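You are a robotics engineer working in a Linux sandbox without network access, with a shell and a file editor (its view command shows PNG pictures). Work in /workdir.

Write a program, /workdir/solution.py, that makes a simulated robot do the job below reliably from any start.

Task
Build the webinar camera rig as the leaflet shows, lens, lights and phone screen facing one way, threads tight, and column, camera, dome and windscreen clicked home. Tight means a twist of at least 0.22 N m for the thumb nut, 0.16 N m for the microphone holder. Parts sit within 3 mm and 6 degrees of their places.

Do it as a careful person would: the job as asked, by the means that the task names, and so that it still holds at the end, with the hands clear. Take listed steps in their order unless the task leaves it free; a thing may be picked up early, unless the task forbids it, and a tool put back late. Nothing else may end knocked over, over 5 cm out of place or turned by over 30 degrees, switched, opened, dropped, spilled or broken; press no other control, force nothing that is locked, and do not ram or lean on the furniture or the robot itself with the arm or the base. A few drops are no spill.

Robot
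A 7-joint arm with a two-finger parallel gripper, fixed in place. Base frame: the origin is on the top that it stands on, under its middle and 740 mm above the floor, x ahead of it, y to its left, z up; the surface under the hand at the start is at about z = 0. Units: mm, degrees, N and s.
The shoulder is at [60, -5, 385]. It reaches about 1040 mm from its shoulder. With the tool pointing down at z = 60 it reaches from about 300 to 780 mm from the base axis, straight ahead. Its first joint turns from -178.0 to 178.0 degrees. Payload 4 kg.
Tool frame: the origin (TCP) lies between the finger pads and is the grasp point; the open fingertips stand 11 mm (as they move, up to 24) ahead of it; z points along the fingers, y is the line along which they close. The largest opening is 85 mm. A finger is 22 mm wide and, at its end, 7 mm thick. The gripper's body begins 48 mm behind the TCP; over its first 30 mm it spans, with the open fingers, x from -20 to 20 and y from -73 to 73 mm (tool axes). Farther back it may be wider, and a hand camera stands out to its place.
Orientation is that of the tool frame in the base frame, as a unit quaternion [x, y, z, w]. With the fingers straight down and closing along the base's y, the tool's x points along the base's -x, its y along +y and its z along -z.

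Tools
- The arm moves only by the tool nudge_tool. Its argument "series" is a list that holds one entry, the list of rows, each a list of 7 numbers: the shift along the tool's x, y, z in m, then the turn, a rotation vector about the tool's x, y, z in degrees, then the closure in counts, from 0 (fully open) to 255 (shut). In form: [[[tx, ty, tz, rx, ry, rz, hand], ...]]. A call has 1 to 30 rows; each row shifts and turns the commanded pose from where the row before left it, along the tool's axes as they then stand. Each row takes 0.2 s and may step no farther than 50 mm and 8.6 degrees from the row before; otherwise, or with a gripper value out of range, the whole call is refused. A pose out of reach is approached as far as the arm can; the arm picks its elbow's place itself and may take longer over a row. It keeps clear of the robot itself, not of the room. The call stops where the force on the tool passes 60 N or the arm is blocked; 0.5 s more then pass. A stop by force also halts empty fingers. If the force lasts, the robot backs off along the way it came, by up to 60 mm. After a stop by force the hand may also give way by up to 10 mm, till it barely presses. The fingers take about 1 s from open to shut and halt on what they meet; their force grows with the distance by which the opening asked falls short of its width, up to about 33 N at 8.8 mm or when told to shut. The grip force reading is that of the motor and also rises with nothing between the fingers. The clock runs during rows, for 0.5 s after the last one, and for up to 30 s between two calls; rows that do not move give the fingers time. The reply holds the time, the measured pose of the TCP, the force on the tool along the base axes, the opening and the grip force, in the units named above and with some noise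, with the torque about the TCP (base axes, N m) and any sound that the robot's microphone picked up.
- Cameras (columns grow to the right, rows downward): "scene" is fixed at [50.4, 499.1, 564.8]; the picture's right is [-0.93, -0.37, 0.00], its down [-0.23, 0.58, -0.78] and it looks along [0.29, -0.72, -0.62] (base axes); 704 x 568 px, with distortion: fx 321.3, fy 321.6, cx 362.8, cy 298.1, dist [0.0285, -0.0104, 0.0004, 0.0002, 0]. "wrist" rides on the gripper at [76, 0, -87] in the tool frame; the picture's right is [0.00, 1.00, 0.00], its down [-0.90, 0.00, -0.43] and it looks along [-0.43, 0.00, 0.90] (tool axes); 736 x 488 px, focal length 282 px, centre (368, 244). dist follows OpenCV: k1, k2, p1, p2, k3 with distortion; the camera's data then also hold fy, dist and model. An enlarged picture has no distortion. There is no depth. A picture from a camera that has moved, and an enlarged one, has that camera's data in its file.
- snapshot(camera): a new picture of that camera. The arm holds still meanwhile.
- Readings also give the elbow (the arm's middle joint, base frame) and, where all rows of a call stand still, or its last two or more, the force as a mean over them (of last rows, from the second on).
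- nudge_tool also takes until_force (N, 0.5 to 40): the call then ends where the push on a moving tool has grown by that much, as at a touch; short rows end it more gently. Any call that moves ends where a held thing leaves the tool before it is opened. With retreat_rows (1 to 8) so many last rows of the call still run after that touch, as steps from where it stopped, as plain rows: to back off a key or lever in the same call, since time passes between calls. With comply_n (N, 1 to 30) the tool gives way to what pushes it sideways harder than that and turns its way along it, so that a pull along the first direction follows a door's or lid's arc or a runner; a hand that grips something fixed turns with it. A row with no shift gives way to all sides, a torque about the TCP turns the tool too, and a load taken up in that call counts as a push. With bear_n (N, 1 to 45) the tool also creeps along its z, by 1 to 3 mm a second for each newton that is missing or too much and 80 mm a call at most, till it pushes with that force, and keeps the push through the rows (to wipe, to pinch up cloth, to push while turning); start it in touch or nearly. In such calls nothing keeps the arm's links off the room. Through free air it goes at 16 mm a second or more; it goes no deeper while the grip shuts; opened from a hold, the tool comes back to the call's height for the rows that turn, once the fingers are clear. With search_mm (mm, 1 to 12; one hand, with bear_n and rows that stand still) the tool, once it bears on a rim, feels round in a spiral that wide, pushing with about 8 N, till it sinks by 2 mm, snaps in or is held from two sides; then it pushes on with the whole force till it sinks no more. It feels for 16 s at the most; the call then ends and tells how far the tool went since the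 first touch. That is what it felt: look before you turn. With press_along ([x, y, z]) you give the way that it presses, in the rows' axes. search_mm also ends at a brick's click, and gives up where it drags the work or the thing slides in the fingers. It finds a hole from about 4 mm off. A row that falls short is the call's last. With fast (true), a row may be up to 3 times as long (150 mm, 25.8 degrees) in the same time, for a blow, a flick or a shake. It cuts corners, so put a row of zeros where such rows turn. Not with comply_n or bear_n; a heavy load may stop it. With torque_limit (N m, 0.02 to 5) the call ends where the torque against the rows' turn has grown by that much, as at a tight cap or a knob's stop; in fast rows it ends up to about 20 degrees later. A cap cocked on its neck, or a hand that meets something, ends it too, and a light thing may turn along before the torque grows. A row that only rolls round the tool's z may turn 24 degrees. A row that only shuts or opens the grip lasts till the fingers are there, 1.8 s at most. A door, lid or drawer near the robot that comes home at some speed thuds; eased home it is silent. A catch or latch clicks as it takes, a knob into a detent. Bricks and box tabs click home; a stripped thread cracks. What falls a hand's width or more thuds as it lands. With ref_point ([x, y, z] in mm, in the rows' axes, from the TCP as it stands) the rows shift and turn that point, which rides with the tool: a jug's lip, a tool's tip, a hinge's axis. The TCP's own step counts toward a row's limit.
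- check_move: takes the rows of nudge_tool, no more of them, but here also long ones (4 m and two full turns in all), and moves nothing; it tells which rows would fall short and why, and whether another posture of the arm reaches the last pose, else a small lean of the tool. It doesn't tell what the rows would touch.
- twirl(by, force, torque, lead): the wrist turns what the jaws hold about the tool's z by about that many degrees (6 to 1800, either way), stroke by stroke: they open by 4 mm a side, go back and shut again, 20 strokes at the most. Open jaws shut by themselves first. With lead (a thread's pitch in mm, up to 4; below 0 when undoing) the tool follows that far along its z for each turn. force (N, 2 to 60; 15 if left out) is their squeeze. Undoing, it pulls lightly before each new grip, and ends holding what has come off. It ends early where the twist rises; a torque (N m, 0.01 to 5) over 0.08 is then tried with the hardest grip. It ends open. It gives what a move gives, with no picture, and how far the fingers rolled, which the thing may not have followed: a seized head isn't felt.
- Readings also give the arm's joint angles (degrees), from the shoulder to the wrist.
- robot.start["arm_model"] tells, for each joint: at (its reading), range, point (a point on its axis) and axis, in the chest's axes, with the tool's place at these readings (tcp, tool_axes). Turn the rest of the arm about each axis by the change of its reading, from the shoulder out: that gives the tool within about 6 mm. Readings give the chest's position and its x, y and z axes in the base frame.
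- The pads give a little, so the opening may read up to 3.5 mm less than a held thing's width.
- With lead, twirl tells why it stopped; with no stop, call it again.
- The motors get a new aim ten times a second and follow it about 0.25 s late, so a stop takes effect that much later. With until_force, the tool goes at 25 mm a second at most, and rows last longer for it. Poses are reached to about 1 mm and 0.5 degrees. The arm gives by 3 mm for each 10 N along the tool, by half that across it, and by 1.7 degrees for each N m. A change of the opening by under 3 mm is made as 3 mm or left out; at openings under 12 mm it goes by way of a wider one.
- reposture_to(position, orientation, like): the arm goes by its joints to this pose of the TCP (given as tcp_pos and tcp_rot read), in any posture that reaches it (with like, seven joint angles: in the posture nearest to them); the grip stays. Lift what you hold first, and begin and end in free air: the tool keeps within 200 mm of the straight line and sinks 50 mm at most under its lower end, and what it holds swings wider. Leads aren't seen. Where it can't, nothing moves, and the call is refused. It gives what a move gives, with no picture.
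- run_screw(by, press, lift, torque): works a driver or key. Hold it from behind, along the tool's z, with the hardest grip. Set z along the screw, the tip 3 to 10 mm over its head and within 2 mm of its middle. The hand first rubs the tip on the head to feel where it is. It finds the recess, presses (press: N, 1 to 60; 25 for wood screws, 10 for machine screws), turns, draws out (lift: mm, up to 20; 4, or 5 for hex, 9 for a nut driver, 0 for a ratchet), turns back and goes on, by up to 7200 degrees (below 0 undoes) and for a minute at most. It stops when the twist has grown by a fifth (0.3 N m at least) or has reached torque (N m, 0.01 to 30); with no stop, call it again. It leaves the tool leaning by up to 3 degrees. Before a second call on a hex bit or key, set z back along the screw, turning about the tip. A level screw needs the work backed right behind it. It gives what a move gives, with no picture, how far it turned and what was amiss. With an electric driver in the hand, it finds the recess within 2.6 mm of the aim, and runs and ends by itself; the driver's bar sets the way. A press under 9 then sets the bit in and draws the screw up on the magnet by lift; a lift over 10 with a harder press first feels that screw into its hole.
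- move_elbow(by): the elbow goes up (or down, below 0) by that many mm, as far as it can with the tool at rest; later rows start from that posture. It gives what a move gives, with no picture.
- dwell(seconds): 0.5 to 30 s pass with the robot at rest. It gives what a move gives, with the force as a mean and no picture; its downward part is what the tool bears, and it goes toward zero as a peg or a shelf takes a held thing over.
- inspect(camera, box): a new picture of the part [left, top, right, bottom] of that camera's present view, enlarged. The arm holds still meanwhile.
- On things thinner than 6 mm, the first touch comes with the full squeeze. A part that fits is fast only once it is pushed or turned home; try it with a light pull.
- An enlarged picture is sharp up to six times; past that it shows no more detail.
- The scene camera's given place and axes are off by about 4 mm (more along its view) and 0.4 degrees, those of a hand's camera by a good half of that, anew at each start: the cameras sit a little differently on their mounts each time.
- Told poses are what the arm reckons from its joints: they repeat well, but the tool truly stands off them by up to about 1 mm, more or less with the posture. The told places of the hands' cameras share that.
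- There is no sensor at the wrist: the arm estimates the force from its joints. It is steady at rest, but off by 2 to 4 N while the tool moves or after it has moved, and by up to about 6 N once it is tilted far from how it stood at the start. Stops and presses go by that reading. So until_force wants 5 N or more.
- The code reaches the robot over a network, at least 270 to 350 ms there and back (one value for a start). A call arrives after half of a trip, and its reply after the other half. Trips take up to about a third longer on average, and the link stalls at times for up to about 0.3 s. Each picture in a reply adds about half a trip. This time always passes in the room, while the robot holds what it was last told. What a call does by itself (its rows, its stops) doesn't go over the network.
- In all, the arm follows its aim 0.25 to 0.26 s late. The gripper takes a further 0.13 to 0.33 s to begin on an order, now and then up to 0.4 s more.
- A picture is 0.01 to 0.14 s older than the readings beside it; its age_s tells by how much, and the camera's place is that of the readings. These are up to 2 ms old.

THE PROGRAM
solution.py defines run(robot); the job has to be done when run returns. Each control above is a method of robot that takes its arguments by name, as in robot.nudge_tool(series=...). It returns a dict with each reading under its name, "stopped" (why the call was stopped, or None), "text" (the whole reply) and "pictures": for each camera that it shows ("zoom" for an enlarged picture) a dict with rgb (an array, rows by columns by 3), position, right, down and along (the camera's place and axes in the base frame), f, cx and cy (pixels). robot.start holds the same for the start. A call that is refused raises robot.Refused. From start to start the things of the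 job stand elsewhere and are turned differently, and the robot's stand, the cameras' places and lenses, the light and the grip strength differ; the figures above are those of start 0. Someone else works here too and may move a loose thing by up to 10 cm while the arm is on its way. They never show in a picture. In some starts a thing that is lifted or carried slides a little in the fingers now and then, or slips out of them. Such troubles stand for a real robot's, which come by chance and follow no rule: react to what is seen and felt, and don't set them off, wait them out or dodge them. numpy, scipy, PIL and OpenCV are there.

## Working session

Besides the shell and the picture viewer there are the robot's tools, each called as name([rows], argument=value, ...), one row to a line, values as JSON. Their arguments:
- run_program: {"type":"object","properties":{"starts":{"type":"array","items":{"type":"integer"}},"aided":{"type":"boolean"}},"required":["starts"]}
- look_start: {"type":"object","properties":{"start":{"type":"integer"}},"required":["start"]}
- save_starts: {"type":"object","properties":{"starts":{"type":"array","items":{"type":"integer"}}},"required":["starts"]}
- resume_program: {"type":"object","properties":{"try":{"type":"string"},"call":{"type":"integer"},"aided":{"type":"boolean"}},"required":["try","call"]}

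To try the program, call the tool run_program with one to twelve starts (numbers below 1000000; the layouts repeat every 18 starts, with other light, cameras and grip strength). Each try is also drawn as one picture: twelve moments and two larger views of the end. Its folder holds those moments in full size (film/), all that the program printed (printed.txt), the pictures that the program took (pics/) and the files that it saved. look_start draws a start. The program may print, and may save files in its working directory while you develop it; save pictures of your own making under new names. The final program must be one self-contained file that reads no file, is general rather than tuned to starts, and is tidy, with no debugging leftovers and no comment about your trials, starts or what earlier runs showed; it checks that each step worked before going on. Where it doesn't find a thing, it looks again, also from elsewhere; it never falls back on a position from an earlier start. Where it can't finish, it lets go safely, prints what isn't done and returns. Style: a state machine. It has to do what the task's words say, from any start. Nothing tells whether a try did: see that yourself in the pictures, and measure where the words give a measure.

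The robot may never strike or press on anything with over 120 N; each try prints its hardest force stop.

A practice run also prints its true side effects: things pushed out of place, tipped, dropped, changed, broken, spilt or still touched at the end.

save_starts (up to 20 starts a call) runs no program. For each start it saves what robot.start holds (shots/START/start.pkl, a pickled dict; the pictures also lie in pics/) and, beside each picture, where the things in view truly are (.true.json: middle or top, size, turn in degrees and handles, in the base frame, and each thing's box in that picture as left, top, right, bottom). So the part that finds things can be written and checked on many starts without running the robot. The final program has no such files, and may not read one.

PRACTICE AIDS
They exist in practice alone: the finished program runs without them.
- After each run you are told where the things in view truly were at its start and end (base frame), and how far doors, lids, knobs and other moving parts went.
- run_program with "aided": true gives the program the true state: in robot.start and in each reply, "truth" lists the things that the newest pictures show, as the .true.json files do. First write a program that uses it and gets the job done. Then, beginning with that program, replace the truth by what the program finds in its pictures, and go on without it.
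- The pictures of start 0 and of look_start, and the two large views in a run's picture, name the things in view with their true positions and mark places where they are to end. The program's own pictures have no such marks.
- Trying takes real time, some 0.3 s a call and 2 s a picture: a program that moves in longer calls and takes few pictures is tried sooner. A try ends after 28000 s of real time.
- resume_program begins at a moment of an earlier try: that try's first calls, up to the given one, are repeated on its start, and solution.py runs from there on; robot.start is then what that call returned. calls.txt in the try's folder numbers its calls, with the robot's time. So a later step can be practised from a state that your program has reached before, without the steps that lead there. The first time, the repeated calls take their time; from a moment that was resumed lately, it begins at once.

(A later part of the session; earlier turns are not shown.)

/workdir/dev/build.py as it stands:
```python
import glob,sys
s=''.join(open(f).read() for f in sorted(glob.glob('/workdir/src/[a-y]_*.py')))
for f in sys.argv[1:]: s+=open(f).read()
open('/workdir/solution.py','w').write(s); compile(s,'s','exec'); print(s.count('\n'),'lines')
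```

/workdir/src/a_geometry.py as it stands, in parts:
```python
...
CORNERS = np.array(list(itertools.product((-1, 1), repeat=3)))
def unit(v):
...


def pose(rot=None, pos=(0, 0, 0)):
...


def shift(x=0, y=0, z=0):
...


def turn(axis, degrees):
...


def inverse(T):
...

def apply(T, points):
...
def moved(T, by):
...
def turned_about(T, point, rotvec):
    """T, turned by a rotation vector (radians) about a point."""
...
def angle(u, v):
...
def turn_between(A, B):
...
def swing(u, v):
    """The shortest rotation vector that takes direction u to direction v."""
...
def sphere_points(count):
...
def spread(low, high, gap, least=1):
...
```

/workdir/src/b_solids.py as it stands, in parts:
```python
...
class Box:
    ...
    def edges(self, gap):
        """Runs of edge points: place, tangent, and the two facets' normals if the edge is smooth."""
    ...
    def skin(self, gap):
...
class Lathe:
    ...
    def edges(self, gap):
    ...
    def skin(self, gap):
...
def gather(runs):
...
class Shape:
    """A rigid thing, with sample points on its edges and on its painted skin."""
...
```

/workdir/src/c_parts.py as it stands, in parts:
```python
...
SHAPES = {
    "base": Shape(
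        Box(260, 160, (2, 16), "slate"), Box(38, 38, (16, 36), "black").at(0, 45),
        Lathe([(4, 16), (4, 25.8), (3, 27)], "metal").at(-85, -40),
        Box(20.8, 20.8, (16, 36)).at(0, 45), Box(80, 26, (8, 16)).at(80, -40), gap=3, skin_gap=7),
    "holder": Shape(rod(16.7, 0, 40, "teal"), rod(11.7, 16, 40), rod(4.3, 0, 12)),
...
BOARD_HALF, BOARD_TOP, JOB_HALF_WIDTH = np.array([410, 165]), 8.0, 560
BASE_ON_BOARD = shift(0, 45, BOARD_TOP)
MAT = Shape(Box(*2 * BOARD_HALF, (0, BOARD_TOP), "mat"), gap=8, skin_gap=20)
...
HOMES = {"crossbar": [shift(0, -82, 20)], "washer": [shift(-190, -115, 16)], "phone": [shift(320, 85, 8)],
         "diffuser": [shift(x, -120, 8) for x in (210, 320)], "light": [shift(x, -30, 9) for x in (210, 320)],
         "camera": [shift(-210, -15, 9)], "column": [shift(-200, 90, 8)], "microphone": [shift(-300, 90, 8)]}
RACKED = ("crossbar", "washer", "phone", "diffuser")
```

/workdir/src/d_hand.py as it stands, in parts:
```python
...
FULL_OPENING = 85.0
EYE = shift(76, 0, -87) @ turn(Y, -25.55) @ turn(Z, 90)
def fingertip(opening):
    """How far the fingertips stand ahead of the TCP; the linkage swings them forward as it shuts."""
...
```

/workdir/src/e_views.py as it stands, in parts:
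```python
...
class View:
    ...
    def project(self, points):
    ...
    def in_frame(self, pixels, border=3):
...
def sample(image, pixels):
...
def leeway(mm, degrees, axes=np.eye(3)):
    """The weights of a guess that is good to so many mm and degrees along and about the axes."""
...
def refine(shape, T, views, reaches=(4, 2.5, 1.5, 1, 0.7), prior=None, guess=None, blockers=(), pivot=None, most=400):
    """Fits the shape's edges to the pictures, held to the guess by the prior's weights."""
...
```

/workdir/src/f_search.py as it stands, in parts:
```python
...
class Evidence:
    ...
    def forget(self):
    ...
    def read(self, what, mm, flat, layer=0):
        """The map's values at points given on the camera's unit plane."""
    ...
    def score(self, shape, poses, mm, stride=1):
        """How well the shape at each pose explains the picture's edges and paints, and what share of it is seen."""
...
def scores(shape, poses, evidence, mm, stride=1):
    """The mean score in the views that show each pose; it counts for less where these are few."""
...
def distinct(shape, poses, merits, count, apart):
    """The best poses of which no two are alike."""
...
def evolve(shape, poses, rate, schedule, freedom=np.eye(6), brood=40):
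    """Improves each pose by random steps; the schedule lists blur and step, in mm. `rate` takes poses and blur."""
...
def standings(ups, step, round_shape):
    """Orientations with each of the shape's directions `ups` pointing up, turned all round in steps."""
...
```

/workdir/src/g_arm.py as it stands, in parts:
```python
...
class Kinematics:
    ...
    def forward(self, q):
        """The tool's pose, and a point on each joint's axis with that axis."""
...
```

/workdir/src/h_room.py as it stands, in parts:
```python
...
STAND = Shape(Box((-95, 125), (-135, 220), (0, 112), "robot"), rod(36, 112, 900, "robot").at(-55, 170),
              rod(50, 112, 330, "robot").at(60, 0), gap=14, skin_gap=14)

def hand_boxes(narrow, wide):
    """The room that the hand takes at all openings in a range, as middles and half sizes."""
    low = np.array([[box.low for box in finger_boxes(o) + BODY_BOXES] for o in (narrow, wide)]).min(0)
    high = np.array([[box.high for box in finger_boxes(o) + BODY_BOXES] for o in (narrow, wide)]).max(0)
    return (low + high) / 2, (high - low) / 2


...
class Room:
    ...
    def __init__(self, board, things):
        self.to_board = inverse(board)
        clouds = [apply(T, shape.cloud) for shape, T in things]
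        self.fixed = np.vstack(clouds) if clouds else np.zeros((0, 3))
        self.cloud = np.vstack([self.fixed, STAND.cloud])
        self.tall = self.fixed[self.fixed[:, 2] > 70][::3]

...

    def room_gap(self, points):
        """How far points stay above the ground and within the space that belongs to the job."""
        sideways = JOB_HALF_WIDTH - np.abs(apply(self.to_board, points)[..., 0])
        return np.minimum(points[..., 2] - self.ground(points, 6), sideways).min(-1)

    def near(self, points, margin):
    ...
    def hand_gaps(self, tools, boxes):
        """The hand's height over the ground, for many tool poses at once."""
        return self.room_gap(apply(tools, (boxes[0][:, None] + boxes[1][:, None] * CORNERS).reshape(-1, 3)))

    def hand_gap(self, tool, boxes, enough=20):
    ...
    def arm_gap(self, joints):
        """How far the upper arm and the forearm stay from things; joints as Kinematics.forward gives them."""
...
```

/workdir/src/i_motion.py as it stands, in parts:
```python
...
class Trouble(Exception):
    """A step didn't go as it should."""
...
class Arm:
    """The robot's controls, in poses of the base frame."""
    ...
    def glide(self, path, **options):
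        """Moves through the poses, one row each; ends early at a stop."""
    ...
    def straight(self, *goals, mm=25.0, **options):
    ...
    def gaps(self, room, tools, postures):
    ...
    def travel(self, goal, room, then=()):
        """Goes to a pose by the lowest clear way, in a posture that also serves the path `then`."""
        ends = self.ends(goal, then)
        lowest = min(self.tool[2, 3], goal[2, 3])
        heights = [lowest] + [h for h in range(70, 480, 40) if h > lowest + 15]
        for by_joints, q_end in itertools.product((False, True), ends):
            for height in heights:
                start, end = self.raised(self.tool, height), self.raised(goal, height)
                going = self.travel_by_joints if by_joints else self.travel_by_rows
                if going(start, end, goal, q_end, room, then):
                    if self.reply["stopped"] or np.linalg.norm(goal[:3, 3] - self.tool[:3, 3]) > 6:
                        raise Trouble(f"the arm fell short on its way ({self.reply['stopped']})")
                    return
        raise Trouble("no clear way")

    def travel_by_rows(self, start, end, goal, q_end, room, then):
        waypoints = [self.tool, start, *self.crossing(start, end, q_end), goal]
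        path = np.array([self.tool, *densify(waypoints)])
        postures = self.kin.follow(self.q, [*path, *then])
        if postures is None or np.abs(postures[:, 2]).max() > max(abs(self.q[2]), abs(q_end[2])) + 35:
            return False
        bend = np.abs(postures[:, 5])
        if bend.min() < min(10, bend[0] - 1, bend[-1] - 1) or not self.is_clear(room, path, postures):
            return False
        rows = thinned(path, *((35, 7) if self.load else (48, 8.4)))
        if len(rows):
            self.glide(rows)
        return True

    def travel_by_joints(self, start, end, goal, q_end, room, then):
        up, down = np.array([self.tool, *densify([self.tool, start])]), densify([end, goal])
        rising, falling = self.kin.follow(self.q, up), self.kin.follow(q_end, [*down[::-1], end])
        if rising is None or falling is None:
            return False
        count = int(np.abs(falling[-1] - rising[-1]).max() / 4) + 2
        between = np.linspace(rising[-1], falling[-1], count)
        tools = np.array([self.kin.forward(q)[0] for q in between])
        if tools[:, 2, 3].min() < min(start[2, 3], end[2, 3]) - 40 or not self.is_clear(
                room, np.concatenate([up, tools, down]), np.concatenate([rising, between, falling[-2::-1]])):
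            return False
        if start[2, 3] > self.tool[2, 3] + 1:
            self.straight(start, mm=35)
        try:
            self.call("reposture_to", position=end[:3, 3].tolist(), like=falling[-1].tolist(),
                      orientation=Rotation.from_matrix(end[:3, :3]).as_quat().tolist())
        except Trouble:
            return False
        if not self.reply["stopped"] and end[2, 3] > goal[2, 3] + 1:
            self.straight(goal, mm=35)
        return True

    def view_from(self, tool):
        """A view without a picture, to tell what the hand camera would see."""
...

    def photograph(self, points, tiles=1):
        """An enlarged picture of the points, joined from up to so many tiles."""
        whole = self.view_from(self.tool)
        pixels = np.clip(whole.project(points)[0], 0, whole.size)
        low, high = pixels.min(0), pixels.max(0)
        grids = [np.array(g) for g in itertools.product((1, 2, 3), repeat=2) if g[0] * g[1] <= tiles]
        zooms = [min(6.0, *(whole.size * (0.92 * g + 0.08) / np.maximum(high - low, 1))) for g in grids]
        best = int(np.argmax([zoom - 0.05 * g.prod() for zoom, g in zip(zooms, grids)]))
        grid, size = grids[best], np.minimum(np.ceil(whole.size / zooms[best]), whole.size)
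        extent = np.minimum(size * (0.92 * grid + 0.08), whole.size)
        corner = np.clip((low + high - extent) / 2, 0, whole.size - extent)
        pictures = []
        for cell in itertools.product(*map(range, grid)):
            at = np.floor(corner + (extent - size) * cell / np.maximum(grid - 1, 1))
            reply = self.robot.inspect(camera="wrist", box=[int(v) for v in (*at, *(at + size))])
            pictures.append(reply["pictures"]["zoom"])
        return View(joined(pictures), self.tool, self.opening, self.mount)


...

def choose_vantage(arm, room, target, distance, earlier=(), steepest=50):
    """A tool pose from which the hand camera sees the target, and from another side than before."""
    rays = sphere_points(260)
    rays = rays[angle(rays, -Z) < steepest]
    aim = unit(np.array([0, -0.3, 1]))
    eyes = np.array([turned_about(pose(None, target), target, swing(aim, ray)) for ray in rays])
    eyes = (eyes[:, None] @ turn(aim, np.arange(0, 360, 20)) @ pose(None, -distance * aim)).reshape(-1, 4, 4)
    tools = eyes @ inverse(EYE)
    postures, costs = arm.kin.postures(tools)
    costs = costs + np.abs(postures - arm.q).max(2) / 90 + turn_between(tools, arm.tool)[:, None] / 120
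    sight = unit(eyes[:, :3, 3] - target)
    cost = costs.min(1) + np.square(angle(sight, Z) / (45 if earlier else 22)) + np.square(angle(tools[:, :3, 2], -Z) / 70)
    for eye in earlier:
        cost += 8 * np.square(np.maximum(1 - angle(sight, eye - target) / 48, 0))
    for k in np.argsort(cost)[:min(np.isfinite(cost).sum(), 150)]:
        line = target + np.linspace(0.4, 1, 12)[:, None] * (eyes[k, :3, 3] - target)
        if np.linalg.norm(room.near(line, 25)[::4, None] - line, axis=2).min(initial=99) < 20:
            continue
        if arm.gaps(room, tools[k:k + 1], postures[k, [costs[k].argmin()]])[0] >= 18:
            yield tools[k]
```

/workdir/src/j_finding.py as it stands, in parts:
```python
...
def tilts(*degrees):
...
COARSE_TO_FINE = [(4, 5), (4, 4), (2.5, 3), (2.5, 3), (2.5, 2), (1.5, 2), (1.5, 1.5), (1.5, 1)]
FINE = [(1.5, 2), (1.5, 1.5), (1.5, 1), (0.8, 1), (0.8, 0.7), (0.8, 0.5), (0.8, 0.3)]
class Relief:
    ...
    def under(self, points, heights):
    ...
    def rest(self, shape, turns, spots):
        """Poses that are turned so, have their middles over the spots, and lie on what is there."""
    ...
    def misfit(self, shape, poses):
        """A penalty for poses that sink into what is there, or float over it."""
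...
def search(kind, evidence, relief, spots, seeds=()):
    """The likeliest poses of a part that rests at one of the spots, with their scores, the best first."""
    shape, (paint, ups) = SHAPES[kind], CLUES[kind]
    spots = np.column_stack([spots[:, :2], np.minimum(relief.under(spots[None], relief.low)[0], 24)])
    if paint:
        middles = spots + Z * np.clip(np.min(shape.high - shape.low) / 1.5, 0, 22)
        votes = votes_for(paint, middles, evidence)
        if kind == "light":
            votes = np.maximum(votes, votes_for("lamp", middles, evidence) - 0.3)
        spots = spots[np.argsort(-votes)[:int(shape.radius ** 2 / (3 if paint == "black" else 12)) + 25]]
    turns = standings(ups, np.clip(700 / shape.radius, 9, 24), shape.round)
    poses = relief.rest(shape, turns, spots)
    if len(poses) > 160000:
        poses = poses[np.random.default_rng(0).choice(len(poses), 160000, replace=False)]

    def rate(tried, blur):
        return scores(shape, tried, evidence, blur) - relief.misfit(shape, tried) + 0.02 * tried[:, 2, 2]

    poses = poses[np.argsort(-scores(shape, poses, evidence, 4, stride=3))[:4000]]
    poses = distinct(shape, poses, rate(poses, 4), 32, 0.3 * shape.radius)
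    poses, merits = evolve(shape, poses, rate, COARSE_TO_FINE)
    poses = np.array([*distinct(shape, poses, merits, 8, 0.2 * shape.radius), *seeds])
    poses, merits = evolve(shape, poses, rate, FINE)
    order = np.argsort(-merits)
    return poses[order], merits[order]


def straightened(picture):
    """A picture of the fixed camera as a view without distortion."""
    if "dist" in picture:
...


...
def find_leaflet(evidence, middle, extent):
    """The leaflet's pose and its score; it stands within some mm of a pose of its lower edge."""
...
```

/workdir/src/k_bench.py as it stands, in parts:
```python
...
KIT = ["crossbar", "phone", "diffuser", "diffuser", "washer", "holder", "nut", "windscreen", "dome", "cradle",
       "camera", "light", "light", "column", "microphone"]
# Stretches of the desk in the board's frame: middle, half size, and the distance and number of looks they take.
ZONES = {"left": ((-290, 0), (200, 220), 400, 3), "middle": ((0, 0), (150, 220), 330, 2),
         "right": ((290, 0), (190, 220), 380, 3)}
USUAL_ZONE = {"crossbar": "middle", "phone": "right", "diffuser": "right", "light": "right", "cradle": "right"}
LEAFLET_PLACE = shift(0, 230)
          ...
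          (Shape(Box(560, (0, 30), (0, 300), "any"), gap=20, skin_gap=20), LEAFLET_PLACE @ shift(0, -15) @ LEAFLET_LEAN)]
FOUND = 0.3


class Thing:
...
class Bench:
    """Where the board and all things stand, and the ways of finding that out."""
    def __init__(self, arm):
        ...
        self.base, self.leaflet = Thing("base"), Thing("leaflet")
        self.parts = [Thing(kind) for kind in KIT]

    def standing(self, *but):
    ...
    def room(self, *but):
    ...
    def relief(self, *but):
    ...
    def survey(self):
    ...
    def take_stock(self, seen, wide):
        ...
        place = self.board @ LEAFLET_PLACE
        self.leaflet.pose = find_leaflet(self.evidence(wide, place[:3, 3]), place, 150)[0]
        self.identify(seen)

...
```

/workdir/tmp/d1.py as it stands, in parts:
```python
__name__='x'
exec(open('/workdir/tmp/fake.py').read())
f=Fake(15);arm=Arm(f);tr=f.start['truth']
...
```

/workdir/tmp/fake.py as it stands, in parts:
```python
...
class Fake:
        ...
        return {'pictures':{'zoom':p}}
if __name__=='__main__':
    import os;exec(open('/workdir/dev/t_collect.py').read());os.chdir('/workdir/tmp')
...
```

View /workdir/tmp/a.jpg

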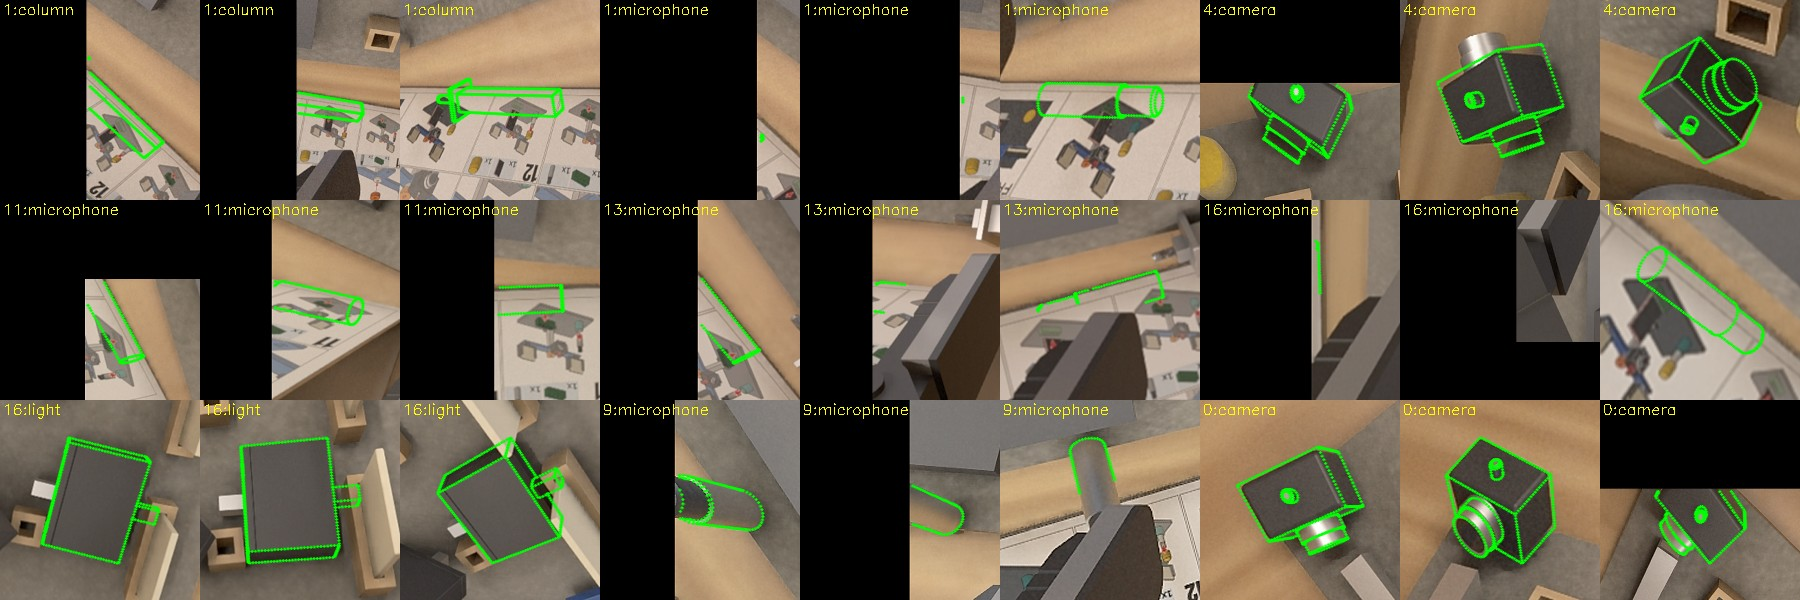

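```bash
cd /workdir && python3 - <<'E'
def sub(p,a,b):
    s=open(p).read(); assert a in s,(p,a); open(p,'w').write(s.replace(a,b))
j='/workdir/src/j_finding.py'
s=open(j).read()
a=s.index('    def rate(tried, blur):\n        return scores(shape, tried, evidence, blur) - relief.misfit'); b=s.index('def straightened')
s=s[:a]+'''    poses = poses[np.argsort(-scores(shape, poses, evidence, 4, stride=3))[:12000]]
    rate, upright = rating(shape, evidence, relief), poses[:, 2, 2] > 0.95
    poses = np.concatenate([distinct(shape, group, rate(group, 4), count, 0.3 * shape.radius)
                            for group, count in ((poses[upright][:1000], 8), (poses[~upright][:4000], 28)) if len(group)])
    poses, merits = evolve(shape, poses, rate, COARSE_TO_FINE)
    poses = np.array([*distinct(shape, poses, merits, 8, 0.2 * shape.radius), *seeds])
    poses, merits = evolve(shape, poses, rate, FINE)
    return best_way_round(shape, poses[merits.argmax()], rate)


def rating(shape, evidence, relief):
    return lambda poses, blur: scores(shape, poses, evidence, blur) - relief.misfit(shape, poses) + 0.02 * poses[:, 2, 2]


def best_way_round(shape, T, rate):
    """The best fit, and its score, among a pose and its half turns, which look much alike."""
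    centre = pose(None, shape.skin.mean(0))
    flips = [T @ centre @ turn(axis, 180) @ inverse(centre) for axis in ([X] if shape.round else [X, Y, Z])]
    poses, merits = evolve(shape, np.array([T, *flips] * 2), rate, COARSE_TO_FINE[2:5] + FINE)
    return poses[merits.argmax()], merits.max()


'''+s[b:]
s=s.replace('"""The likeliest poses of a part that rests at one of the spots, with their scores, the best first."""','"""The likeliest pose of a part that rests at one of the spots, and its score."""')
open(j,'w').write(s)

m='/workdir/src/i_motion.py'
s=open(m).read()
a=s.index('def choose_vantage')
s=s[:a]+'''def choose_vantage(arm, room, points, distance, earlier=(), steepest=50):
    """Tool poses from which the hand camera sees the points, and from another side than before."""
    target, rays = points.mean(0), sphere_points(260)
    rays = rays[angle(rays, -Z) < steepest]
    aim = unit(np.array([0, -0.3, 1]))
    eyes = np.array([turned_about(pose(None, target), target, swing(aim, ray)) for ray in rays])
    eyes = (eyes[:, None] @ turn(aim, np.arange(0, 360, 20)) @ pose(None, -distance * aim)).reshape(-1, 4, 4)
    tools = eyes @ inverse(EYE)
    postures, costs = arm.kin.postures(tools)
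    costs = costs + np.abs(postures - arm.q).max(2) / 90 + turn_between(tools, arm.tool)[:, None] / 120
    sight = unit(eyes[:, :3, 3] - target)
    cost = costs.min(1) + np.square(angle(sight, Z) / (45 if earlier else 22)) + np.square(angle(tools[:, :3, 2], -Z) / 70)
    for eye in earlier:
        cost += 8 * np.square(np.maximum(1 - angle(sight, eye - target) / 48, 0))
    blank = arm.view_from(inverse(EYE))
    pixels = blank.project(apply(inverse(eyes), (points[:, None] + points).reshape(-1, 3) / 2))[0]
    cost += 25 * (1 - np.mean(blank.in_frame(pixels) * sample(blank.free, pixels), 1))
    for k in np.argsort(cost)[:min(np.isfinite(cost).sum(), 200)]:
        clear_from = min(np.linalg.norm(points - target, axis=1).max() + 25, 0.9 * distance)
        line = target + np.linspace(clear_from, distance, 16)[:, None] * sight[k]
        if np.linalg.norm(room.near(line, 25)[::4, None] - line, axis=2).min(initial=99) < 16:
            continue
        if arm.gaps(room, tools[k:k + 1], postures[k, [costs[k].argmin()]])[0] >= 18:
            yield tools[k]


'''
s=s.replace('''        """Goes to a pose by the lowest clear way, in a posture that also serves the path `then`."""''','''        """Goes to a pose by the lowest clear way, if any, in a posture that also serves the path `then`."""''')
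s=s.replace('''                    return
        raise Trouble("no clear way")''','''                    return True
        return False''')
s=s.replace('''        if len(rows):
            self.glide(rows)
        return True''','''        self.glide([*rows, goal, goal])
        return True''')
s=s.replace('''    def photograph(self, points, tiles=1):
        """An enlarged picture of the points, joined from up to so many tiles."""
''','''    def photograph(self, points=None, tiles=1):
        """A picture; if points are given an enlarged one of these, joined from up to so many tiles."""
        if points is None:
            return View(self.robot.snapshot(camera="wrist")["pictures"]["wrist"], self.tool, self.opening, self.mount)
''')
s=s.replace('''        if not self.reply["stopped"] and end[2, 3] > goal[2, 3] + 1:
            self.straight(goal, mm=35)''','''        if not self.reply["stopped"]:
            self.straight(goal, goal, goal, mm=35)''')
open(m,'w').write(s)

k='/workdir/src/k_bench.py'
s=open(k).read()
s=s.replace('''ZONES = {"left": ((-290, 0), (200, 220), 400, 3), "middle": ((0, 0), (150, 220), 330, 2),
         "right": ((290, 0), (190, 220), 380, 3)}
USUAL_ZONE = {"crossbar": "middle", "phone": "right", "diffuser": "right", "light": "right", "cradle": "right"}''','''ZONES = {"left": ((-290, 0), (200, 220), 480, 3), "middle": ((0, 0), (170, 220), 430, 2),
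         "right": ((280, 0), (190, 220), 460, 3)}
USUAL_SIDE = {"phone": "right", "diffuser": "right", "light": "right", "cradle": "right"}''')
a=s.index('        self.leaflet.pose = find_leaflet')
s=s[:a]+'''        rough = find_leaflet(self.evidence(wide, place[:3, 3]), place, 150)[0]
        self.leaflet.pose = refine(self.leaflet.shape, rough, views + wide, (12, 8, 5, 3), leeway([15, 15, 4], [2, 2, 5]))
        self.identify({side: seen[side] + seen["middle"] for side in ("left", "right")})

    def identify(self, seen):
        """Looks for every missing part in the views of the board's sides, on its usual side first."""
        evidence = {side: self.evidence(views, apply(self.board, (*ZONES[side][0], 20))) for side, views in seen.items()}
        for usual, thing, side in itertools.product((True, False), self.parts, seen):
            if thing.pose is None and usual == (USUAL_SIDE.get(thing.kind, "left") == side):
                xs = np.sign(ZONES[side][0][0]) * np.arange(-20, 520, 6)
                self.seek(thing, evidence[side], apply(self.board, list(itertools.product(xs, range(-220, 240, 6), [0]))))

    def explain(self, evidence, *but):
        for e in evidence:
            e.forget()
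            for shape, T in [(MAT, self.board), (LEAFLET_AND_RIM, self.leaflet.pose), *self.standing(*but)]:
                e.explain(shape, T, filled=shape not in (MAT, self.base.shape))

    def seek(self, thing, evidence, spots):
        """Looks for a part where the kit keeps it, then on all the spots."""
        self.explain(evidence, thing)
        shape, taken = thing.shape, [t.middle for t in (self.base, *self.parts) if t.pose is not None]
        homes = [T for T in self.board @ np.reshape(HOMES.get(thing.kind, []), (-1, 4, 4))
                 if np.linalg.norm(apply(T, shape.middle) - taken, axis=1).min() > 15]
        if thing.kind in RACKED and homes:
            merits = scores(shape, np.array(homes), evidence, 1.5)
            if merits.max() > FOUND:
                thing.pose, thing.merit = homes[merits.argmax()], merits.max()
                return
        for kind, point in self.mistakes:
            if kind == thing.kind:
                spots = spots[np.linalg.norm((spots - point)[:, :2], axis=1) > 25]
        T, merit = search(thing.kind, evidence, self.relief(thing), spots, homes)
        thing.merit = merit
        if merit > FOUND:
            thing.pose = refine(shape, T, [e.view for e in evidence], (1.5, 1), leeway(1.5, 4))


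'''
s=s.replace("FOUND = 0.3\n",'LEAFLET_AND_RIM = Shape(Box(436, (0, 2), (-8, 305), "paper"), gap=100, skin_gap=100)\nFOUND = 0.3\n')
s=s.replace("        self.parts = [Thing(kind) for kind in KIT]\n","        self.parts, self.mistakes = [Thing(kind) for kind in KIT], []\n")
open(k,'w').write(s)
E
cat > dev/t_survey.py <<'E'
import pickle,time
def run(robot):
    arm=Arm(robot);b=Bench(arm)
    def stock(seen,wide):
        def pk(v):
            c=v.told;return (dict(rgb=v.rgb,position=c[:3,3],right=c[:3,0],down=c[:3,1],along=c[:3,2],f=v.f,cx=v.centre[0]+.5,cy=v.centre[1]+.5),v.tool)
        pickle.dump((robot.start,{z:[pk(v) for v in vs] for z,vs in seen.items()},[pk(v) for v in wide],b.board),open('log.pkl','wb'))
        print(arm.reply['time_s'],round(time.process_time()))
    b.take_stock=stock
    b.survey()
E
cat >> tmp/fake.py <<'E'
E
python3 - <<'E'
s=open('/workdir/tmp/fake.py').read()
s=s[:s.index("if __name__")]+'''    def snapshot(s,camera):
        s.t+=.5;return {'pictures':{camera:s.start['pictures'][camera]}}
'''
open('/workdir/tmp/fake.py','w').write(s)
E
cat > tmp/f7.py <<'E'
exec(open('/workdir/tmp/fake.py').read())
import os;exec(open('/workdir/dev/t_survey.py').read());os.chdir('/workdir/tmp')
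for n in eval(sys.argv[1]):
    f=Fake(n);run(f);print(n,f.rep)
E
timeout 500 python3 tmp/f7.py "(0,7,8,15)" && python3 dev/build.py dev/t_survey.py
```

```text
34.9 5
0 0
41.3 7
7 0
33.4 9
8 0
35.5 11
15 0
1516 lines
```

```bash
cd /workdir && cat > src/l_grasps.py <<'E'
# ------------------------------------------------------------------ grasps

class Pinch:
    """Two opposite faces of a part on which the pads can close: a box that they span, and the axis between them."""

    def __init__(self, axis, x, y, z, cost=0.0):
        box = Box(x, y, z)
        self.axis, self.cost = np.eye(3)[axis], cost
        self.width, self.centre = (box.high - box.low)[axis], (box.high + box.low) / 2
        spans = [[0] if k == axis else spread(-s / 2, s / 2, np.clip(s / 16, 1, 2.5)) for k, s in enumerate(box.high - box.low)]
        self.patch = np.array(list(itertools.product(*spans)))


# For each kind: its weight in grams, the turns about z that leave it the same, and its pinches.
HANDLING = {
    "holder": (30, 15, [Pinch(1, 2, 33.4, (0, 40)), Pinch(2, 22, 22, (0, 40), 2)]),
    "column": (140, 90, [Pinch(1, 20, 20, (40, 120))]),
    "crossbar": (130, 360, [Pinch(0, 40, (-75, -15), (0, 10)), Pinch(1, (20, 75), 30, (0, 10)), Pinch(1, (-75, -20), 30, (0, 10))]),
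    "washer": (5, 15, [Pinch(1, 2, 28, (0, 5)), Pinch(2, 19, 19, (0, 5), 2)]),
    "nut": (15, 15, [Pinch(1, 2, 33.4, (4, 18)), Pinch(2, 13, 13, (0, 18), 2)]),
    "camera": (80, 360, [Pinch(0, 58, 30, (11, 45)), Pinch(1, 18, (-32, 17), (19, 37), 2),
                         Pinch(2, (8, 27), 30, (9, 47), 2), Pinch(2, (-27, -8), 30, (9, 47), 2)]),
    "dome": (5, 15, [Pinch(1, 2, 17.8, (0, 18)), Pinch(2, 7, 7, (0, 23), 1.5)]),
    "light": (80, 360, [Pinch(0, 74, 24, (17, 73)), Pinch(1, 36, (-2, 12), (25, 73)), Pinch(2, (7, 37), 24, (17, 73), 1),
                        Pinch(2, (-37, -7), 24, (17, 73), 1), Pinch(0, 10, 10, (0, 17), 3)]),
    "diffuser": (20, 180, [Pinch(1, 40, 4.2, (0, 66)), Pinch(0, 61.8, 4.2, (0, 66), 6)]),
    "cradle": (50, 180, [Pinch(1, 60, 24, (0, 34)), Pinch(0, 78, 24, (0, 34), 1), Pinch(2, 60, 24, (0, 34), 1)]),
    "microphone": (70, 15, [Pinch(1, 2, 22, (0, 61)), Pinch(1, 2, 19, (61, 85), 0.5)]),
    "phone": (100, 360, [Pinch(1, 40, 9, (50, 134)), Pinch(0, 66, 9, (40, 134), 2)]),
    "windscreen": (5, 15, [Pinch(1, 2, 36, (0, 28)), Pinch(2, 8, 8, (0, 41), 4)]),
}
SLACKS = ((7.0, 0.0), (3.0, 1.5))  # room between a pad and the part before closing, and what that costs
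STAND_OFF = 55.0


class Reach:
    """All grasps of a pinch from one direction; they differ in where the pads lie on the faces."""

    def __init__(self, kind, pinch, along, closing):
        shape, self.width = SHAPES[kind], pinch.width
        self.frame = pose(np.column_stack([np.cross(closing, along), closing, along]), pinch.centre)
        patch, tip = (pinch.patch @ self.frame[:3, :3])[:, ::2], fingertip(pinch.width)
        heart, axis = apply(inverse(self.frame), [shape.skin.mean(0), (0, 0, pinch.centre[2])])[:, ::2]
        low, high = patch.min(0) + (-6, 2 - tip), patch.max(0) + (6, 22 - tip)
        step = np.clip(np.sqrt(np.prod(high - low) / 170), 1.5, 5)
        spots = np.array(list(itertools.product(*(step * np.arange(a // step, b // step + 1) for a, b in zip(low, high)))))
        on_pad = patch - spots[:, None]
        touch = (np.abs(on_pad[..., 0]) < 10) & (on_pad[..., 1] < tip - 1) & (on_pad[..., 1] > tip - 35)
        count = np.maximum(touch.sum(1), 1)
        centre = np.einsum("np,npk->nk", touch, on_pad) / count[:, None]
        extent = np.sqrt(np.sum(touch * np.sum((on_pad - centre[:, None]) ** 2, -1), 1) / count) + 0.01
        across = self.frame[2, [2, 0]] * (1, -1)
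        lever = HANDLING[kind][0] * np.linalg.norm(spots + centre - heart, axis=1) + 400 * np.abs((spots + centre - axis) @ across)
        cost = pinch.cost + (8 + lever / 200) / extent + np.square(centre[:, 0] / 7)
        cost += np.square(np.maximum(7 + centre[:, 1] - tip, 0) / 4) + np.square(np.maximum(tip - centre[:, 1] - 15, 0) / 5)
        self.spots = spots
        gaps = self.gaps(apply(inverse(self.frame), shape.cloud), hand_boxes(self.width + 1, self.width + 14, sweep=40), 3)
        keep = (gaps > 0.2) & (cost < 16)
        self.spots, self.cost = spots[keep], cost[keep]

    @property
    def offsets(self):
        return np.insert(self.spots, 1, 0, axis=1)

    def gaps(self, points, boxes, enough):
        """For each grasp, how far the hand stays from points that are given in this frame."""
        low, high = self.offsets.min(0), self.offsets.max(0)
        gaps = np.full(len(self.spots), float(enough))
        for middle, half in zip(*boxes):
            near = points[np.all(np.abs(points - middle - (low + high) / 2) < half + (high - low) / 2 + enough, 1)] - middle
            near = near[::len(near) // 700 + 1]
            if len(near):
                flat = np.maximum(*(np.abs(near[:, 2 * k] - self.spots[:, k, None]) - half[2 * k] for k in (0, 1)))
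                gaps = np.minimum(gaps, np.maximum(flat, np.abs(near[:, 1]) - half[1]).min(1))
        return gaps


@functools.cache
def reaches(kind):
    found = []
    for pinch, degrees, sign in itertools.product(HANDLING[kind][2], range(0, 360, 15), (1, -1)):
        along = turn(pinch.axis, degrees)[:3, :3] @ (X if pinch.axis[2] else -Z)
        found.append(Reach(kind, pinch, along, sign * pinch.axis))
    return [reach for reach in found if len(reach.spots)]


def spins(kind):
    return turn(Z, np.arange(0, 360, HANDLING[kind][1]))


class Site:
    """What it costs to have the hand on a part at some pose, and a rise above it, for each of its grasps."""

    def __init__(self, kind, T, rise, room, arm, slacks=SLACKS, screwed=False):
        self.kind, self.T, self.rise, self.room, self.kin = kind, T, rise, room, arm.kin
        self.slacks, self.screwed, self.known = slacks, screwed, {}
        self.points = room.near(T[None, :3, 3], 480)
        self.poses = T @ spins(kind)
        frames = np.array([r.frame @ pose(None, r.offsets[r.cost.argmin()]) for r in reaches(kind)])
        tools = self.poses @ frames[:, None]
        tilt = angle(tools[..., :3, 2], -Z)
        self.rough = np.full(tilt.shape, np.inf)
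        fits = (tilt < 96) & (self.room.hand_gaps(moved(tools, 18 * Z), hand_boxes(0, 0)) > 0)
        if screwed:
            fits &= (tilt < 5) & (np.abs(frames[:, None, 2, 1]) < 0.1)
        if fits.any():
            self.rough[fits] = self.kin.postures(moved(tools[fits], -6 * tools[fits][:, :3, 2]))[1].min(1)
        self.leaning = np.square(tilt / 55)
        self.rough += self.leaning
        self.least = self.rough.min(1)

    def costs(self, index):
        """For each grasp of a reach: the cost, and the spin and slack that have it."""
        if index not in self.known:
            count = len(reaches(self.kind)[index].spots)
            best, choice = np.full(count, np.inf), np.zeros((count, 2))
            for spin in np.argsort(self.rough[index]):
                if self.rough[index, spin] >= best.min() + 0.3:
                    break
                cost, slack = self.spin_costs(index, spin)
                choice[cost < best] = np.column_stack([np.full(count, spin), slack])[cost < best]
                best = np.minimum(best, cost)
            self.known[index] = best, choice
        return self.known[index]

    def spin_costs(self, index, spin):
        reach = reaches(self.kind)[index]
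        frame = self.poses[spin] @ reach.frame
        tools = frame @ pose(None, reach.offsets)
        points, up = apply(inverse(frame), self.points), frame[2, :3]
        options = []
        for slack, extra in self.slacks:
            boxes = hand_boxes(reach.width, min(reach.width + 2 * slack, FULL_OPENING), sweep=STAND_OFF, padding=4)
            ground = self.room.hand_gaps(tools, boxes)
            gaps = reach.gaps(points, boxes, 8) if ground.max() > 1 else ground
            for share in (0.5, 1) if gaps.max() > 1 and up[2] > -0.99 else ():
                gaps = np.minimum(gaps, reach.gaps(points - share * self.rise * up, boxes, 8))
            cost = extra + 4 * np.square(1 - gaps / 8) + 2 * np.square(np.maximum(1 - ground / 4, 0))
            options.append(np.where(np.minimum(gaps, ground) > 1, cost, np.inf))
            if gaps.min() > 5 or ground.max() <= 1:
                break
        cost, slack = np.min(options, 0), np.array(self.slacks)[np.argmin(options, 0), 0]
        if self.screwed:
            cost[np.abs(reach.spots[:, 0]) > 0.1] = np.inf
        fits = np.flatnonzero(np.isfinite(cost))
        if len(fits):
            postures, strains = self.kin.postures(np.concatenate([tools[fits], moved(tools[fits], self.rise * Z)]))
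            strains = strains.reshape(2, len(fits), -1).max(0)
            cost[fits] += strains.min(1) + self.leaning[index, spin]
            if self.room.arm_gap(self.kin.forward(postures[strains.min(1).argmin(), strains.min(0).argmin()])[1]) < 10:
                cost += 5
        return cost, slack


class Move:
    """One way to take a part at one site and bring it to another."""

    def __init__(self, cost, index, spot, start, end):
        reach = reaches(start.kind)[index]
        self.cost, self.index, self.width = cost, index, reach.width
        self.grasp = reach.frame @ pose(None, reach.offsets[spot])
        (first, self.slack), (last, self.end_slack) = start.costs(index)[1][spot], end.costs(index)[1][spot]
        self.start, self.end = start.poses[int(first)], end.poses[int(last)]


def best_move(start, end, limit=30.0, shunned=None):
    """The cheapest move between two sites, or None; `shunned` adds costs to some reaches."""
    own = [r.cost + (shunned or {}).get(k, 0) for k, r in enumerate(reaches(start.kind))]
    bounds, best = start.least + end.least + [cost.min() for cost in own], None
    for index in np.argsort(bounds):
        if bounds[index] >= limit:
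            break
        cost = own[index] + start.costs(index)[0]
        if cost.min() + end.least[index] < limit:
            cost = cost + end.costs(index)[0]
            if cost.min() < limit:
                limit, best = cost.min(), Move(cost.min(), index, cost.argmin(), start, end)
    return best


E
python3 - <<'E'
def sub(p,a,b):
    s=open(p).read(); assert a in s,(p,a); open(p,'w').write(s.replace(a,b))
h='/workdir/src/h_room.py'
sub(h,'''def hand_boxes(narrow, wide):
    """The room that the hand takes at all openings in a range, as middles and half sizes."""
''','''@functools.lru_cache(200)
def hand_boxes(narrow, wide, sweep=0.0, padding=0.0):
    """The room that the hand takes at all openings in a range and on its way in, as middles and half sizes."""
''')
sub(h,'''    return (low + high) / 2, (high - low) / 2
''','''    extra = padding * (high[:, 2:] < fingertip(wide) - 20)
    low, high = low - extra - sweep * Z, high + extra
    return (low + high) / 2, (high - low) / 2
''')
sub(h,'''        return self.room_gap(apply(tools, (boxes[0][:, None] + boxes[1][:, None] * CORNERS).reshape(-1, 3)))
''','''        return self.room_gap(apply(tools, (boxes[0][:, None] + boxes[1][:, None] * CORNERS).reshape(-1, 3)), 1)
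''')
sub(h,"def room_gap(self, points):","def room_gap(self, points, border=6.0):")
sub(h,"self.ground(points, 6)","self.ground(points, border)")
sub(h,"self.cloud = np.vstack([self.fixed, STAND.cloud])","self.cloud = np.vstack([self.fixed, STAND.cloud, apply(board, MAT_RIM)])")
sub(h,'''

@functools.lru''','''MAT_RIM = gather(MAT.pieces[0].edges(3))[0]
MAT_RIM = MAT_RIM[MAT_RIM[:, 2] == BOARD_TOP]


@functools.lru''')
E
cat > src/m_steps.py <<'E'
# ------------------------------------------------------ the leaflet's steps

class Step:
    """A part goes on another at a place in that one's frame, the last `depth` mm of its way down in contact."""

    def __init__(self, name, kind, on, place, depth, click=False, twist=None):
        self.name, self.kind, self.on, self.place, self.depth = name, kind, on, shift(*place), depth
        self.click, self.twist = click, twist


STEPS = [
    Step("microphone holder", "holder", "base", (-85, -40, 16), 11, twist=0.16),
    Step("column", "column", "base", (0, 45, 16), 20, click=True),
    Step("crossbar", "crossbar", "column", (0, 0, 124), 31),
    Step("washer", "washer", "column", (0, 0, 134), 21),
    Step("thumb nut", "nut", "column", (0, 0, 139), 16, twist=0.22),
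    Step("camera", "camera", "crossbar", (0, -58, 1), 9, click=True),
    Step("dome", "dome", "camera", (0, 0, 47), 8, click=True),
    Step("left light", "light", "crossbar", (-115, 0, 1), 17),
    Step("right light", "light", "crossbar", (115, 0, 1), 17),
    Step("left diffuser", "diffuser", "left light", (0, -5, 23), 50),
    Step("right diffuser", "diffuser", "right light", (0, -5, 23), 50),
    Step("cradle", "cradle", "base", (80, -40, 8), 8),
    Step("microphone", "microphone", "microphone holder", (0, 0, 16), 24),
    Step("phone", "phone", "cradle", (0, 0, 6), 28),
    Step("windscreen", "windscreen", "microphone", (0, 0, 62), 26, click=True),
]


E
cat > tmp/p1.py <<'E'
exec(open('/workdir/tmp/fake.py').read())
for n in eval(sys.argv[1]):
    f=Fake(n);arm=Arm(f);b=Bench(arm);b.board,b.leaflet.pose,P=pickle.load(open(f'data/st{n}.pkl','rb'));b.base.pose=b.board@BASE_ON_BOARD
    for t,(k,T) in zip(b.parts,P): t.pose=T
    rig={'base':b.base};line=f'{n}: ';t0=time.time()
    for s in STEPS:
        th=[t for t in b.parts if t.kind==s.kind and not t.built][0];G=rig[s.on].pose@s.place;room=b.room(th)
        if th.pose is not None:
            A=Site(s.kind,th.pose,30,room,arm);E=Site(s.kind,G,s.depth+8,room,arm,((3.5,0),),bool(s.twist))
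            m=best_move(A,E)
            if m: line+=f"{s.kind[:4]} {m.cost:.0f}({angle((m.start@m.grasp)[:3,2],-Z):.0f}>{angle((m.end@m.grasp)[:3,2],-Z):.0f}) "
            else: line+=f"{s.kind[:4]} ** "
        th.pose,th.built=G,True;rig[s.name]=th
    print(line,round(time.time()-t0),flush=True)
E
export OMP_NUM_THREADS=1 OPENBLAS_NUM_THREADS=1
(timeout 560 python3 tmp/p1.py "range(0,9)" > tmp/o1.txt 2>&1 &  timeout 560 python3 tmp/p1.py "range(9,18)" > tmp/o2.txt 2>&1; wait); cat tmp/o1.txt tmp/o2.txt
```

```text
0: hold 1(0>0) colu ** cros 15(0>0) wash 13(0>0) nut 3(1>0) came 1(1>0) dome ** ligh 4(20>45) ligh ** diff 2(0>0) diff 3(0>0) crad 7(45>45) micr 2(30>30) phon 5(45>45) wind 1(15>15)  49
1: hold 1(0>0) colu ** cros 15(0>0) wash 13(0>0) nut ** came 4(16>15) dome 8(3>90) ligh ** ligh ** diff 2(0>0) diff 2(0>0) crad 7(45>45) micr 6(39>75) phon 5(45>45) wind 1(0>0)  41
2: hold 1(0>0) colu 12(26>60) cros 15(0>0) wash 13(0>0) nut ** came 1(3>0) dome ** ligh 6(35>60) ligh 2(16>15) diff 2(0>0) diff 3(0>0) crad 7(46>45) micr 2(30>30) phon 5(45>45) wind **  38
3: hold ** colu 6(10>75) cros 15(0>0) wash 13(0>0) nut 3(1>0) came 1(4>0) dome 10(12>90) ligh ** ligh ** diff 2(0>0) diff 3(0>0) crad 5(44>45) micr 2(30>30) phon 5(45>45) wind 1(0>0)  51
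4: hold 2(0>0) colu 8(4>90) cros 15(0>0) wash 13(0>0) nut 5(8>0) came 2(38>30) dome 8(14>75) ligh ** ligh 1(0>0) diff 3(15>15) diff 2(0>0) crad 6(45>45) micr 2(30>30) phon 12(15>15) wind 2(29>30)  36
5: hold 1(0>0) colu 6(26>60) cros 15(0>0) wash 13(0>0) nut 11(1>0) came 2(2>0) dome 8(5>90) ligh 7(58>30) ligh 20(15>75) diff 2(0>0) diff 3(0>0) crad 7(30>60) micr 2(30>30) phon 5(45>45) wind 2(15>15)  34
6: hold 1(0>0) colu ** cros 15(0>0) wash 13(0>0) nut ** came 1(2>0) dome 14(30>60) ligh 4(14>60) ligh 10(4>60) diff 2(0>0) diff 2(0>0) crad 6(36>45) micr 3(9>60) phon 5(45>45) wind 1(15>15)  37
7: hold ** colu 7(26>60) cros 15(0>0) wash 13(0>0) nut 3(1>0) came 5(30>30) dome 8(9>90) ligh ** ligh 12(8>90) diff 3(15>15) diff 2(0>0) crad 3(30>30) micr 2(30>30) phon 9(30>30) wind 1(1>0)  48
8: hold 3(0>0) colu 5(12>75) cros 15(0>0) wash 13(0>0) nut 5(3>0) came 3(42>45) dome 7(14>75) ligh ** ligh ** diff 3(0>0) diff 3(15>15) crad ** micr 3(30>30) phon 12(15>15) wind 2(21>0)  37
9: hold 1(0>0) colu 4(26>60) cros 15(0>0) wash 13(0>0) nut ** came 1(2>0) dome 20(49>45) ligh ** ligh ** diff 2(0>0) diff 2(0>0) crad 7(45>45) micr 3(30>30) phon 5(45>45) wind 3(31>30)  43
10: hold 1(1>0) colu 14(16>75) cros 15(0>0) wash 13(0>0) nut ** came 2(16>15) dome ** ligh 6(27>75) ligh ** diff 2(0>0) diff 2(0>0) crad 3(30>30) micr 2(30>30) phon 5(45>45) wind **  26
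11: hold 1(1>0) colu ** cros 15(0>0) wash 13(0>0) nut ** came 1(1>0) dome 8(13>75) ligh 8(33>60) ligh ** diff 2(0>0) diff 2(0>0) crad 4(30>30) micr ** phon 5(45>45) wind **  27
12: hold 2(0>0) colu ** cros 15(0>0) wash 13(0>0) nut 3(1>0) came 1(14>15) dome ** ligh ** ligh 14(29>60) diff 3(15>15) diff 2(0>0) crad 4(29>30) micr 2(30>30) phon 12(15>15) wind 1(1>0)  40
13: hold ** colu 4(41>45) cros 15(0>0) wash 13(0>0) nut ** came 2(28>30) dome 8(3>90) ligh 17(23>90) ligh ** diff 2(0>0) diff 2(0>0) crad 6(45>45) micr ** phon 5(45>45) wind 2(19>30)  42
14: hold 1(1>0) colu 4(41>45) cros 15(0>0) wash 13(0>0) nut 3(1>0) came 2(16>15) dome ** ligh 9(36>60) ligh ** diff 2(0>0) diff 3(0>0) crad 6(45>45) micr 2(30>30) phon 5(45>45) wind 2(13>30)  35
15: hold 1(1>0) colu 5(26>60) cros 15(0>0) wash 13(0>0) nut 3(2>0) came 2(30>30) dome 7(3>90) ligh 14(51>90) ligh ** diff 2(0>0) diff 2(0>0) crad 6(43>45) micr 2(30>30) phon 5(45>45) wind **  25
16: hold ** colu 9(15>75) cros 15(0>0) wash 13(0>0) nut 3(2>0) came 1(14>15) dome 10(12>90) ligh ** ligh 5(3>30) diff 2(0>0) diff 2(0>0) crad 7(45>45) micr ** phon 5(45>45) wind 1(15>15)  31
17: hold 1(0>0) colu ** cros 15(0>0) wash 13(0>0) nut ** came 1(4>0) dome 9(12>75) ligh ** ligh ** diff 2(0>0) diff 3(0>0) crad 7(45>45) micr 6(1>90) phon 5(45>45) wind 1(1>0)  44
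```

```bash
cd /workdir && python3 - <<'E'
def sub(p,a,b):
    s=open(p).read(); assert a in s,(p,a); open(p,'w').write(s.replace(a,b))
g='/workdir/src/l_grasps.py'
sub(g,'''        points, up = apply(inverse(frame), self.points), frame[2, :3]
''','''        points, up = apply(inverse(frame), self.points), frame[2, :3]
        ahead = np.abs(points - self.rise / 2 * up - reach.offsets.mean(0) - (22, 0, -180)) - self.rise / 2 * np.abs(up)
        points = points[np.all(ahead < (92, 90, 215) + np.ptp(reach.offsets, axis=0) / 1.5, 1)]
''')
sub(g,"+ 400 * np.abs((spots + centre - axis) @ across)","+ 150 * np.abs((spots + centre - axis) @ across)")
s=open(g).read()
s+='''# For each kind, its directions that may point up when it is put down to be taken afresh.
RESTS = {"holder": [Z, X], "column": tilts(86.3), "crossbar": [Z], "washer": [Z], "nut": [Z, X], "camera": [Z, -Y, X, -X],
         "dome": [Z, X], "light": [Y, -Y, X, -X], "diffuser": [Y], "cradle": [Z, Y], "microphone": [Z, X],
         "phone": [Y, -Y], "windscreen": [Z, X]}


def free_spots(relief, board, radius, count=3):
    """Level places with much room round them, within easy reach."""
    rough = (relief.high - relief.low > 1.5) | (relief.high > 26)
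    room = cv2.distanceTransform(np.uint8(~rough), cv2.DIST_L2, 5) * relief.CELL
    tall = cv2.distanceTransform(np.uint8(relief.high < 60), cv2.DIST_L2, 5) * relief.CELL
    spots = apply(board, list(itertools.product(range(-400, 401, 8), range(-155, 156, 8), [0])))
    room, tall, spots[:, 2] = (relief.under(spots[None], heights)[0] for heights in (room, tall, relief.low))
    cost = np.square((np.linalg.norm(spots[:, :2], axis=1) - 560) / 130) + 6 * np.square(np.maximum(1 - (room - radius) / 35, 0))
    cost += 4 * np.square(np.maximum(1 - tall / 170, 0)) + (spots[:, 2] > BOARD_TOP + 2) + 100 * (room < 0.55 * radius + 6)
    found = []
    while len(found) < count and cost.min() < 100:
        found.append(spots[cost.argmin()])
        cost += 100 * (np.linalg.norm(spots - found[-1], axis=1) < 70)
    return found


def rest_sites(kind, relief, board, room, arm):
    """Sites where the part would lie still and touch nothing but its support."""
    shape = SHAPES[kind]
    turns = standings(RESTS[kind], 30, shape.round)
    for spot in free_spots(relief, board, shape.radius):
        for T in moved(turns, spot - apply(turns, shape.middle[None])[:, 0] * (1, 1, 0) - apply(turns, shape.edge).min(1) * Z):
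            points = apply(T, shape.edge)[None]
            if max(np.abs(relief.under(points + 4 * way, relief.low) - spot[2]).max() for way in (X, Y, -X, -Y)) < 1.5:
                yield Site(kind, T, 20, room, arm)


def best_relay(start, end, rests, limit, shunned):
    """The first move of the cheapest way with a rest; failing that, a move to the rest that is most upright."""
    def by_reach(site):
        return np.array([(r.cost + site.costs(k)[0]).min() for k, r in enumerate(reaches(site.kind))])

    def hindrance(rest):
        return 25 + angle(rest.T[:3, 2], Z) / 15

    taking, fitting, best = by_reach(start), by_reach(end), None
    bounds = [(np.min(taking + rest.least), min(np.min(fitting + rest.least), hindrance(rest))) for rest in rests]
    for k in np.argsort(np.sum(bounds, 1))[:25] if rests else ():
        first = sum(bounds[k]) < limit and best_move(start, rests[k], limit - bounds[k][1], shunned)
        if first:
            second = best_move(rests[k], end, hindrance(rests[k]))
            first.total = first.cost + (second.cost if second else hindrance(rests[k]))
            if first.total < limit:
                limit, best = first.total, first
    return best


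'''
open(g,'w').write(s)
E
cat > tmp/p1.py <<'E'
exec(open('/workdir/tmp/fake.py').read())
only=sys.argv[2].split(',') if len(sys.argv)>2 else None
def d(m): return f"{m.cost:.0f}({angle((m.start@m.grasp)[:3,2],-Z):.0f}>{angle((m.end@m.grasp)[:3,2],-Z):.0f})"
for n in eval(sys.argv[1]):
    f=Fake(n);arm=Arm(f);b=Bench(arm);b.board,b.leaflet.pose,P=pickle.load(open(f'data/st{n}.pkl','rb'));b.base.pose=b.board@BASE_ON_BOARD
    for t,(k,T) in zip(b.parts,P): t.pose=T
    rig={'base':b.base};line=f'{n}: ';t0=time.time()
    for s in STEPS:
        th=[t for t in b.parts if t.kind==s.kind and not t.built][0];G=rig[s.on].pose@s.place;room=b.room(th)
        if th.pose is not None and (not only or s.kind in only):
            line+=s.kind[:4]+' '
            E=Site(s.kind,G,s.depth+8,room,arm,((3.5,0),),bool(s.twist))
            for hop in range(4):
                A=Site(s.kind,th.pose,30,room,arm);m=best_move(A,E)
                r=None
                if not m or m.cost>13:
                    r=best_relay(A,E,list(rest_sites(s.kind,b.relief(th),b.board,room,arm)),m.cost-3 if m else 70,None)
                if r: line+=d(r)+f'r{angle(r.end[:3,2],Z):.0f}+';th.pose=r.end
                else: line+=d(m)+' ' if m else '**FAIL** ';break
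        th.pose,th.built=G,True;rig[s.name]=th
    print(line,round(time.time()-t0),flush=True)
E
export OMP_NUM_THREADS=1 OPENBLAS_NUM_THREADS=1
(timeout 570 python3 tmp/s3.py "range(0,9)" > tmp/o1.txt 2>&1 &  timeout 570 python3 tmp/s3.py "range(9,18)" > tmp/o2.txt 2>&1; wait); grep -o '^[0-9]* \|[a-z]* [0-9.]* \*\*[^*]*\*\*' tmp/o1.txt tmp/o2.txt -h | tr '\n' ' '; tail -n3 tmp/o1.txt
```

```text
0  colu 0.79 **e4 t-0** 1  2  3  colu 0.63 **e4 t0** micr 0.41 **e259 t99** 4  5  colu 0.82 **e4 t0** 6  colu 0.43 **e6 t0** 7  8  9  10  11  colu 0.63 **e4 t-0** 12  13  colu 0.78 **e4 t-0** 14  15  16  dome 0.89 **e2 t-13** ligh 1.08 **e24 t0** 17  6 39s: cros 1.32 phon 0.83 diff 0.50 diff 0.45 wash 1.39 hold 1.11 nut 0.98 wind 0.85 dome 0.91 crad 1.33 came 0.62 ligh 1.29 ligh 1.22 colu 0.43 **e6 t0** micr 0.58 
7 37s: cros 1.43 phon 0.65 diff 0.92 diff 0.89 wash 1.61 hold 1.09 nut 1.12 wind 0.93 dome 0.90 crad 1.37 came 0.65 ligh 1.04 ligh 1.02 colu 0.68 micr 0.64 
8 40s: cros 1.41 phon 0.92 diff 0.69 diff 0.67 wash 1.50 hold 1.16 nut 1.04 wind 0.95 dome 1.01 crad 1.33 came 0.59 ligh 0.92 ligh 0.92 colu 0.59 micr 0.48 
```

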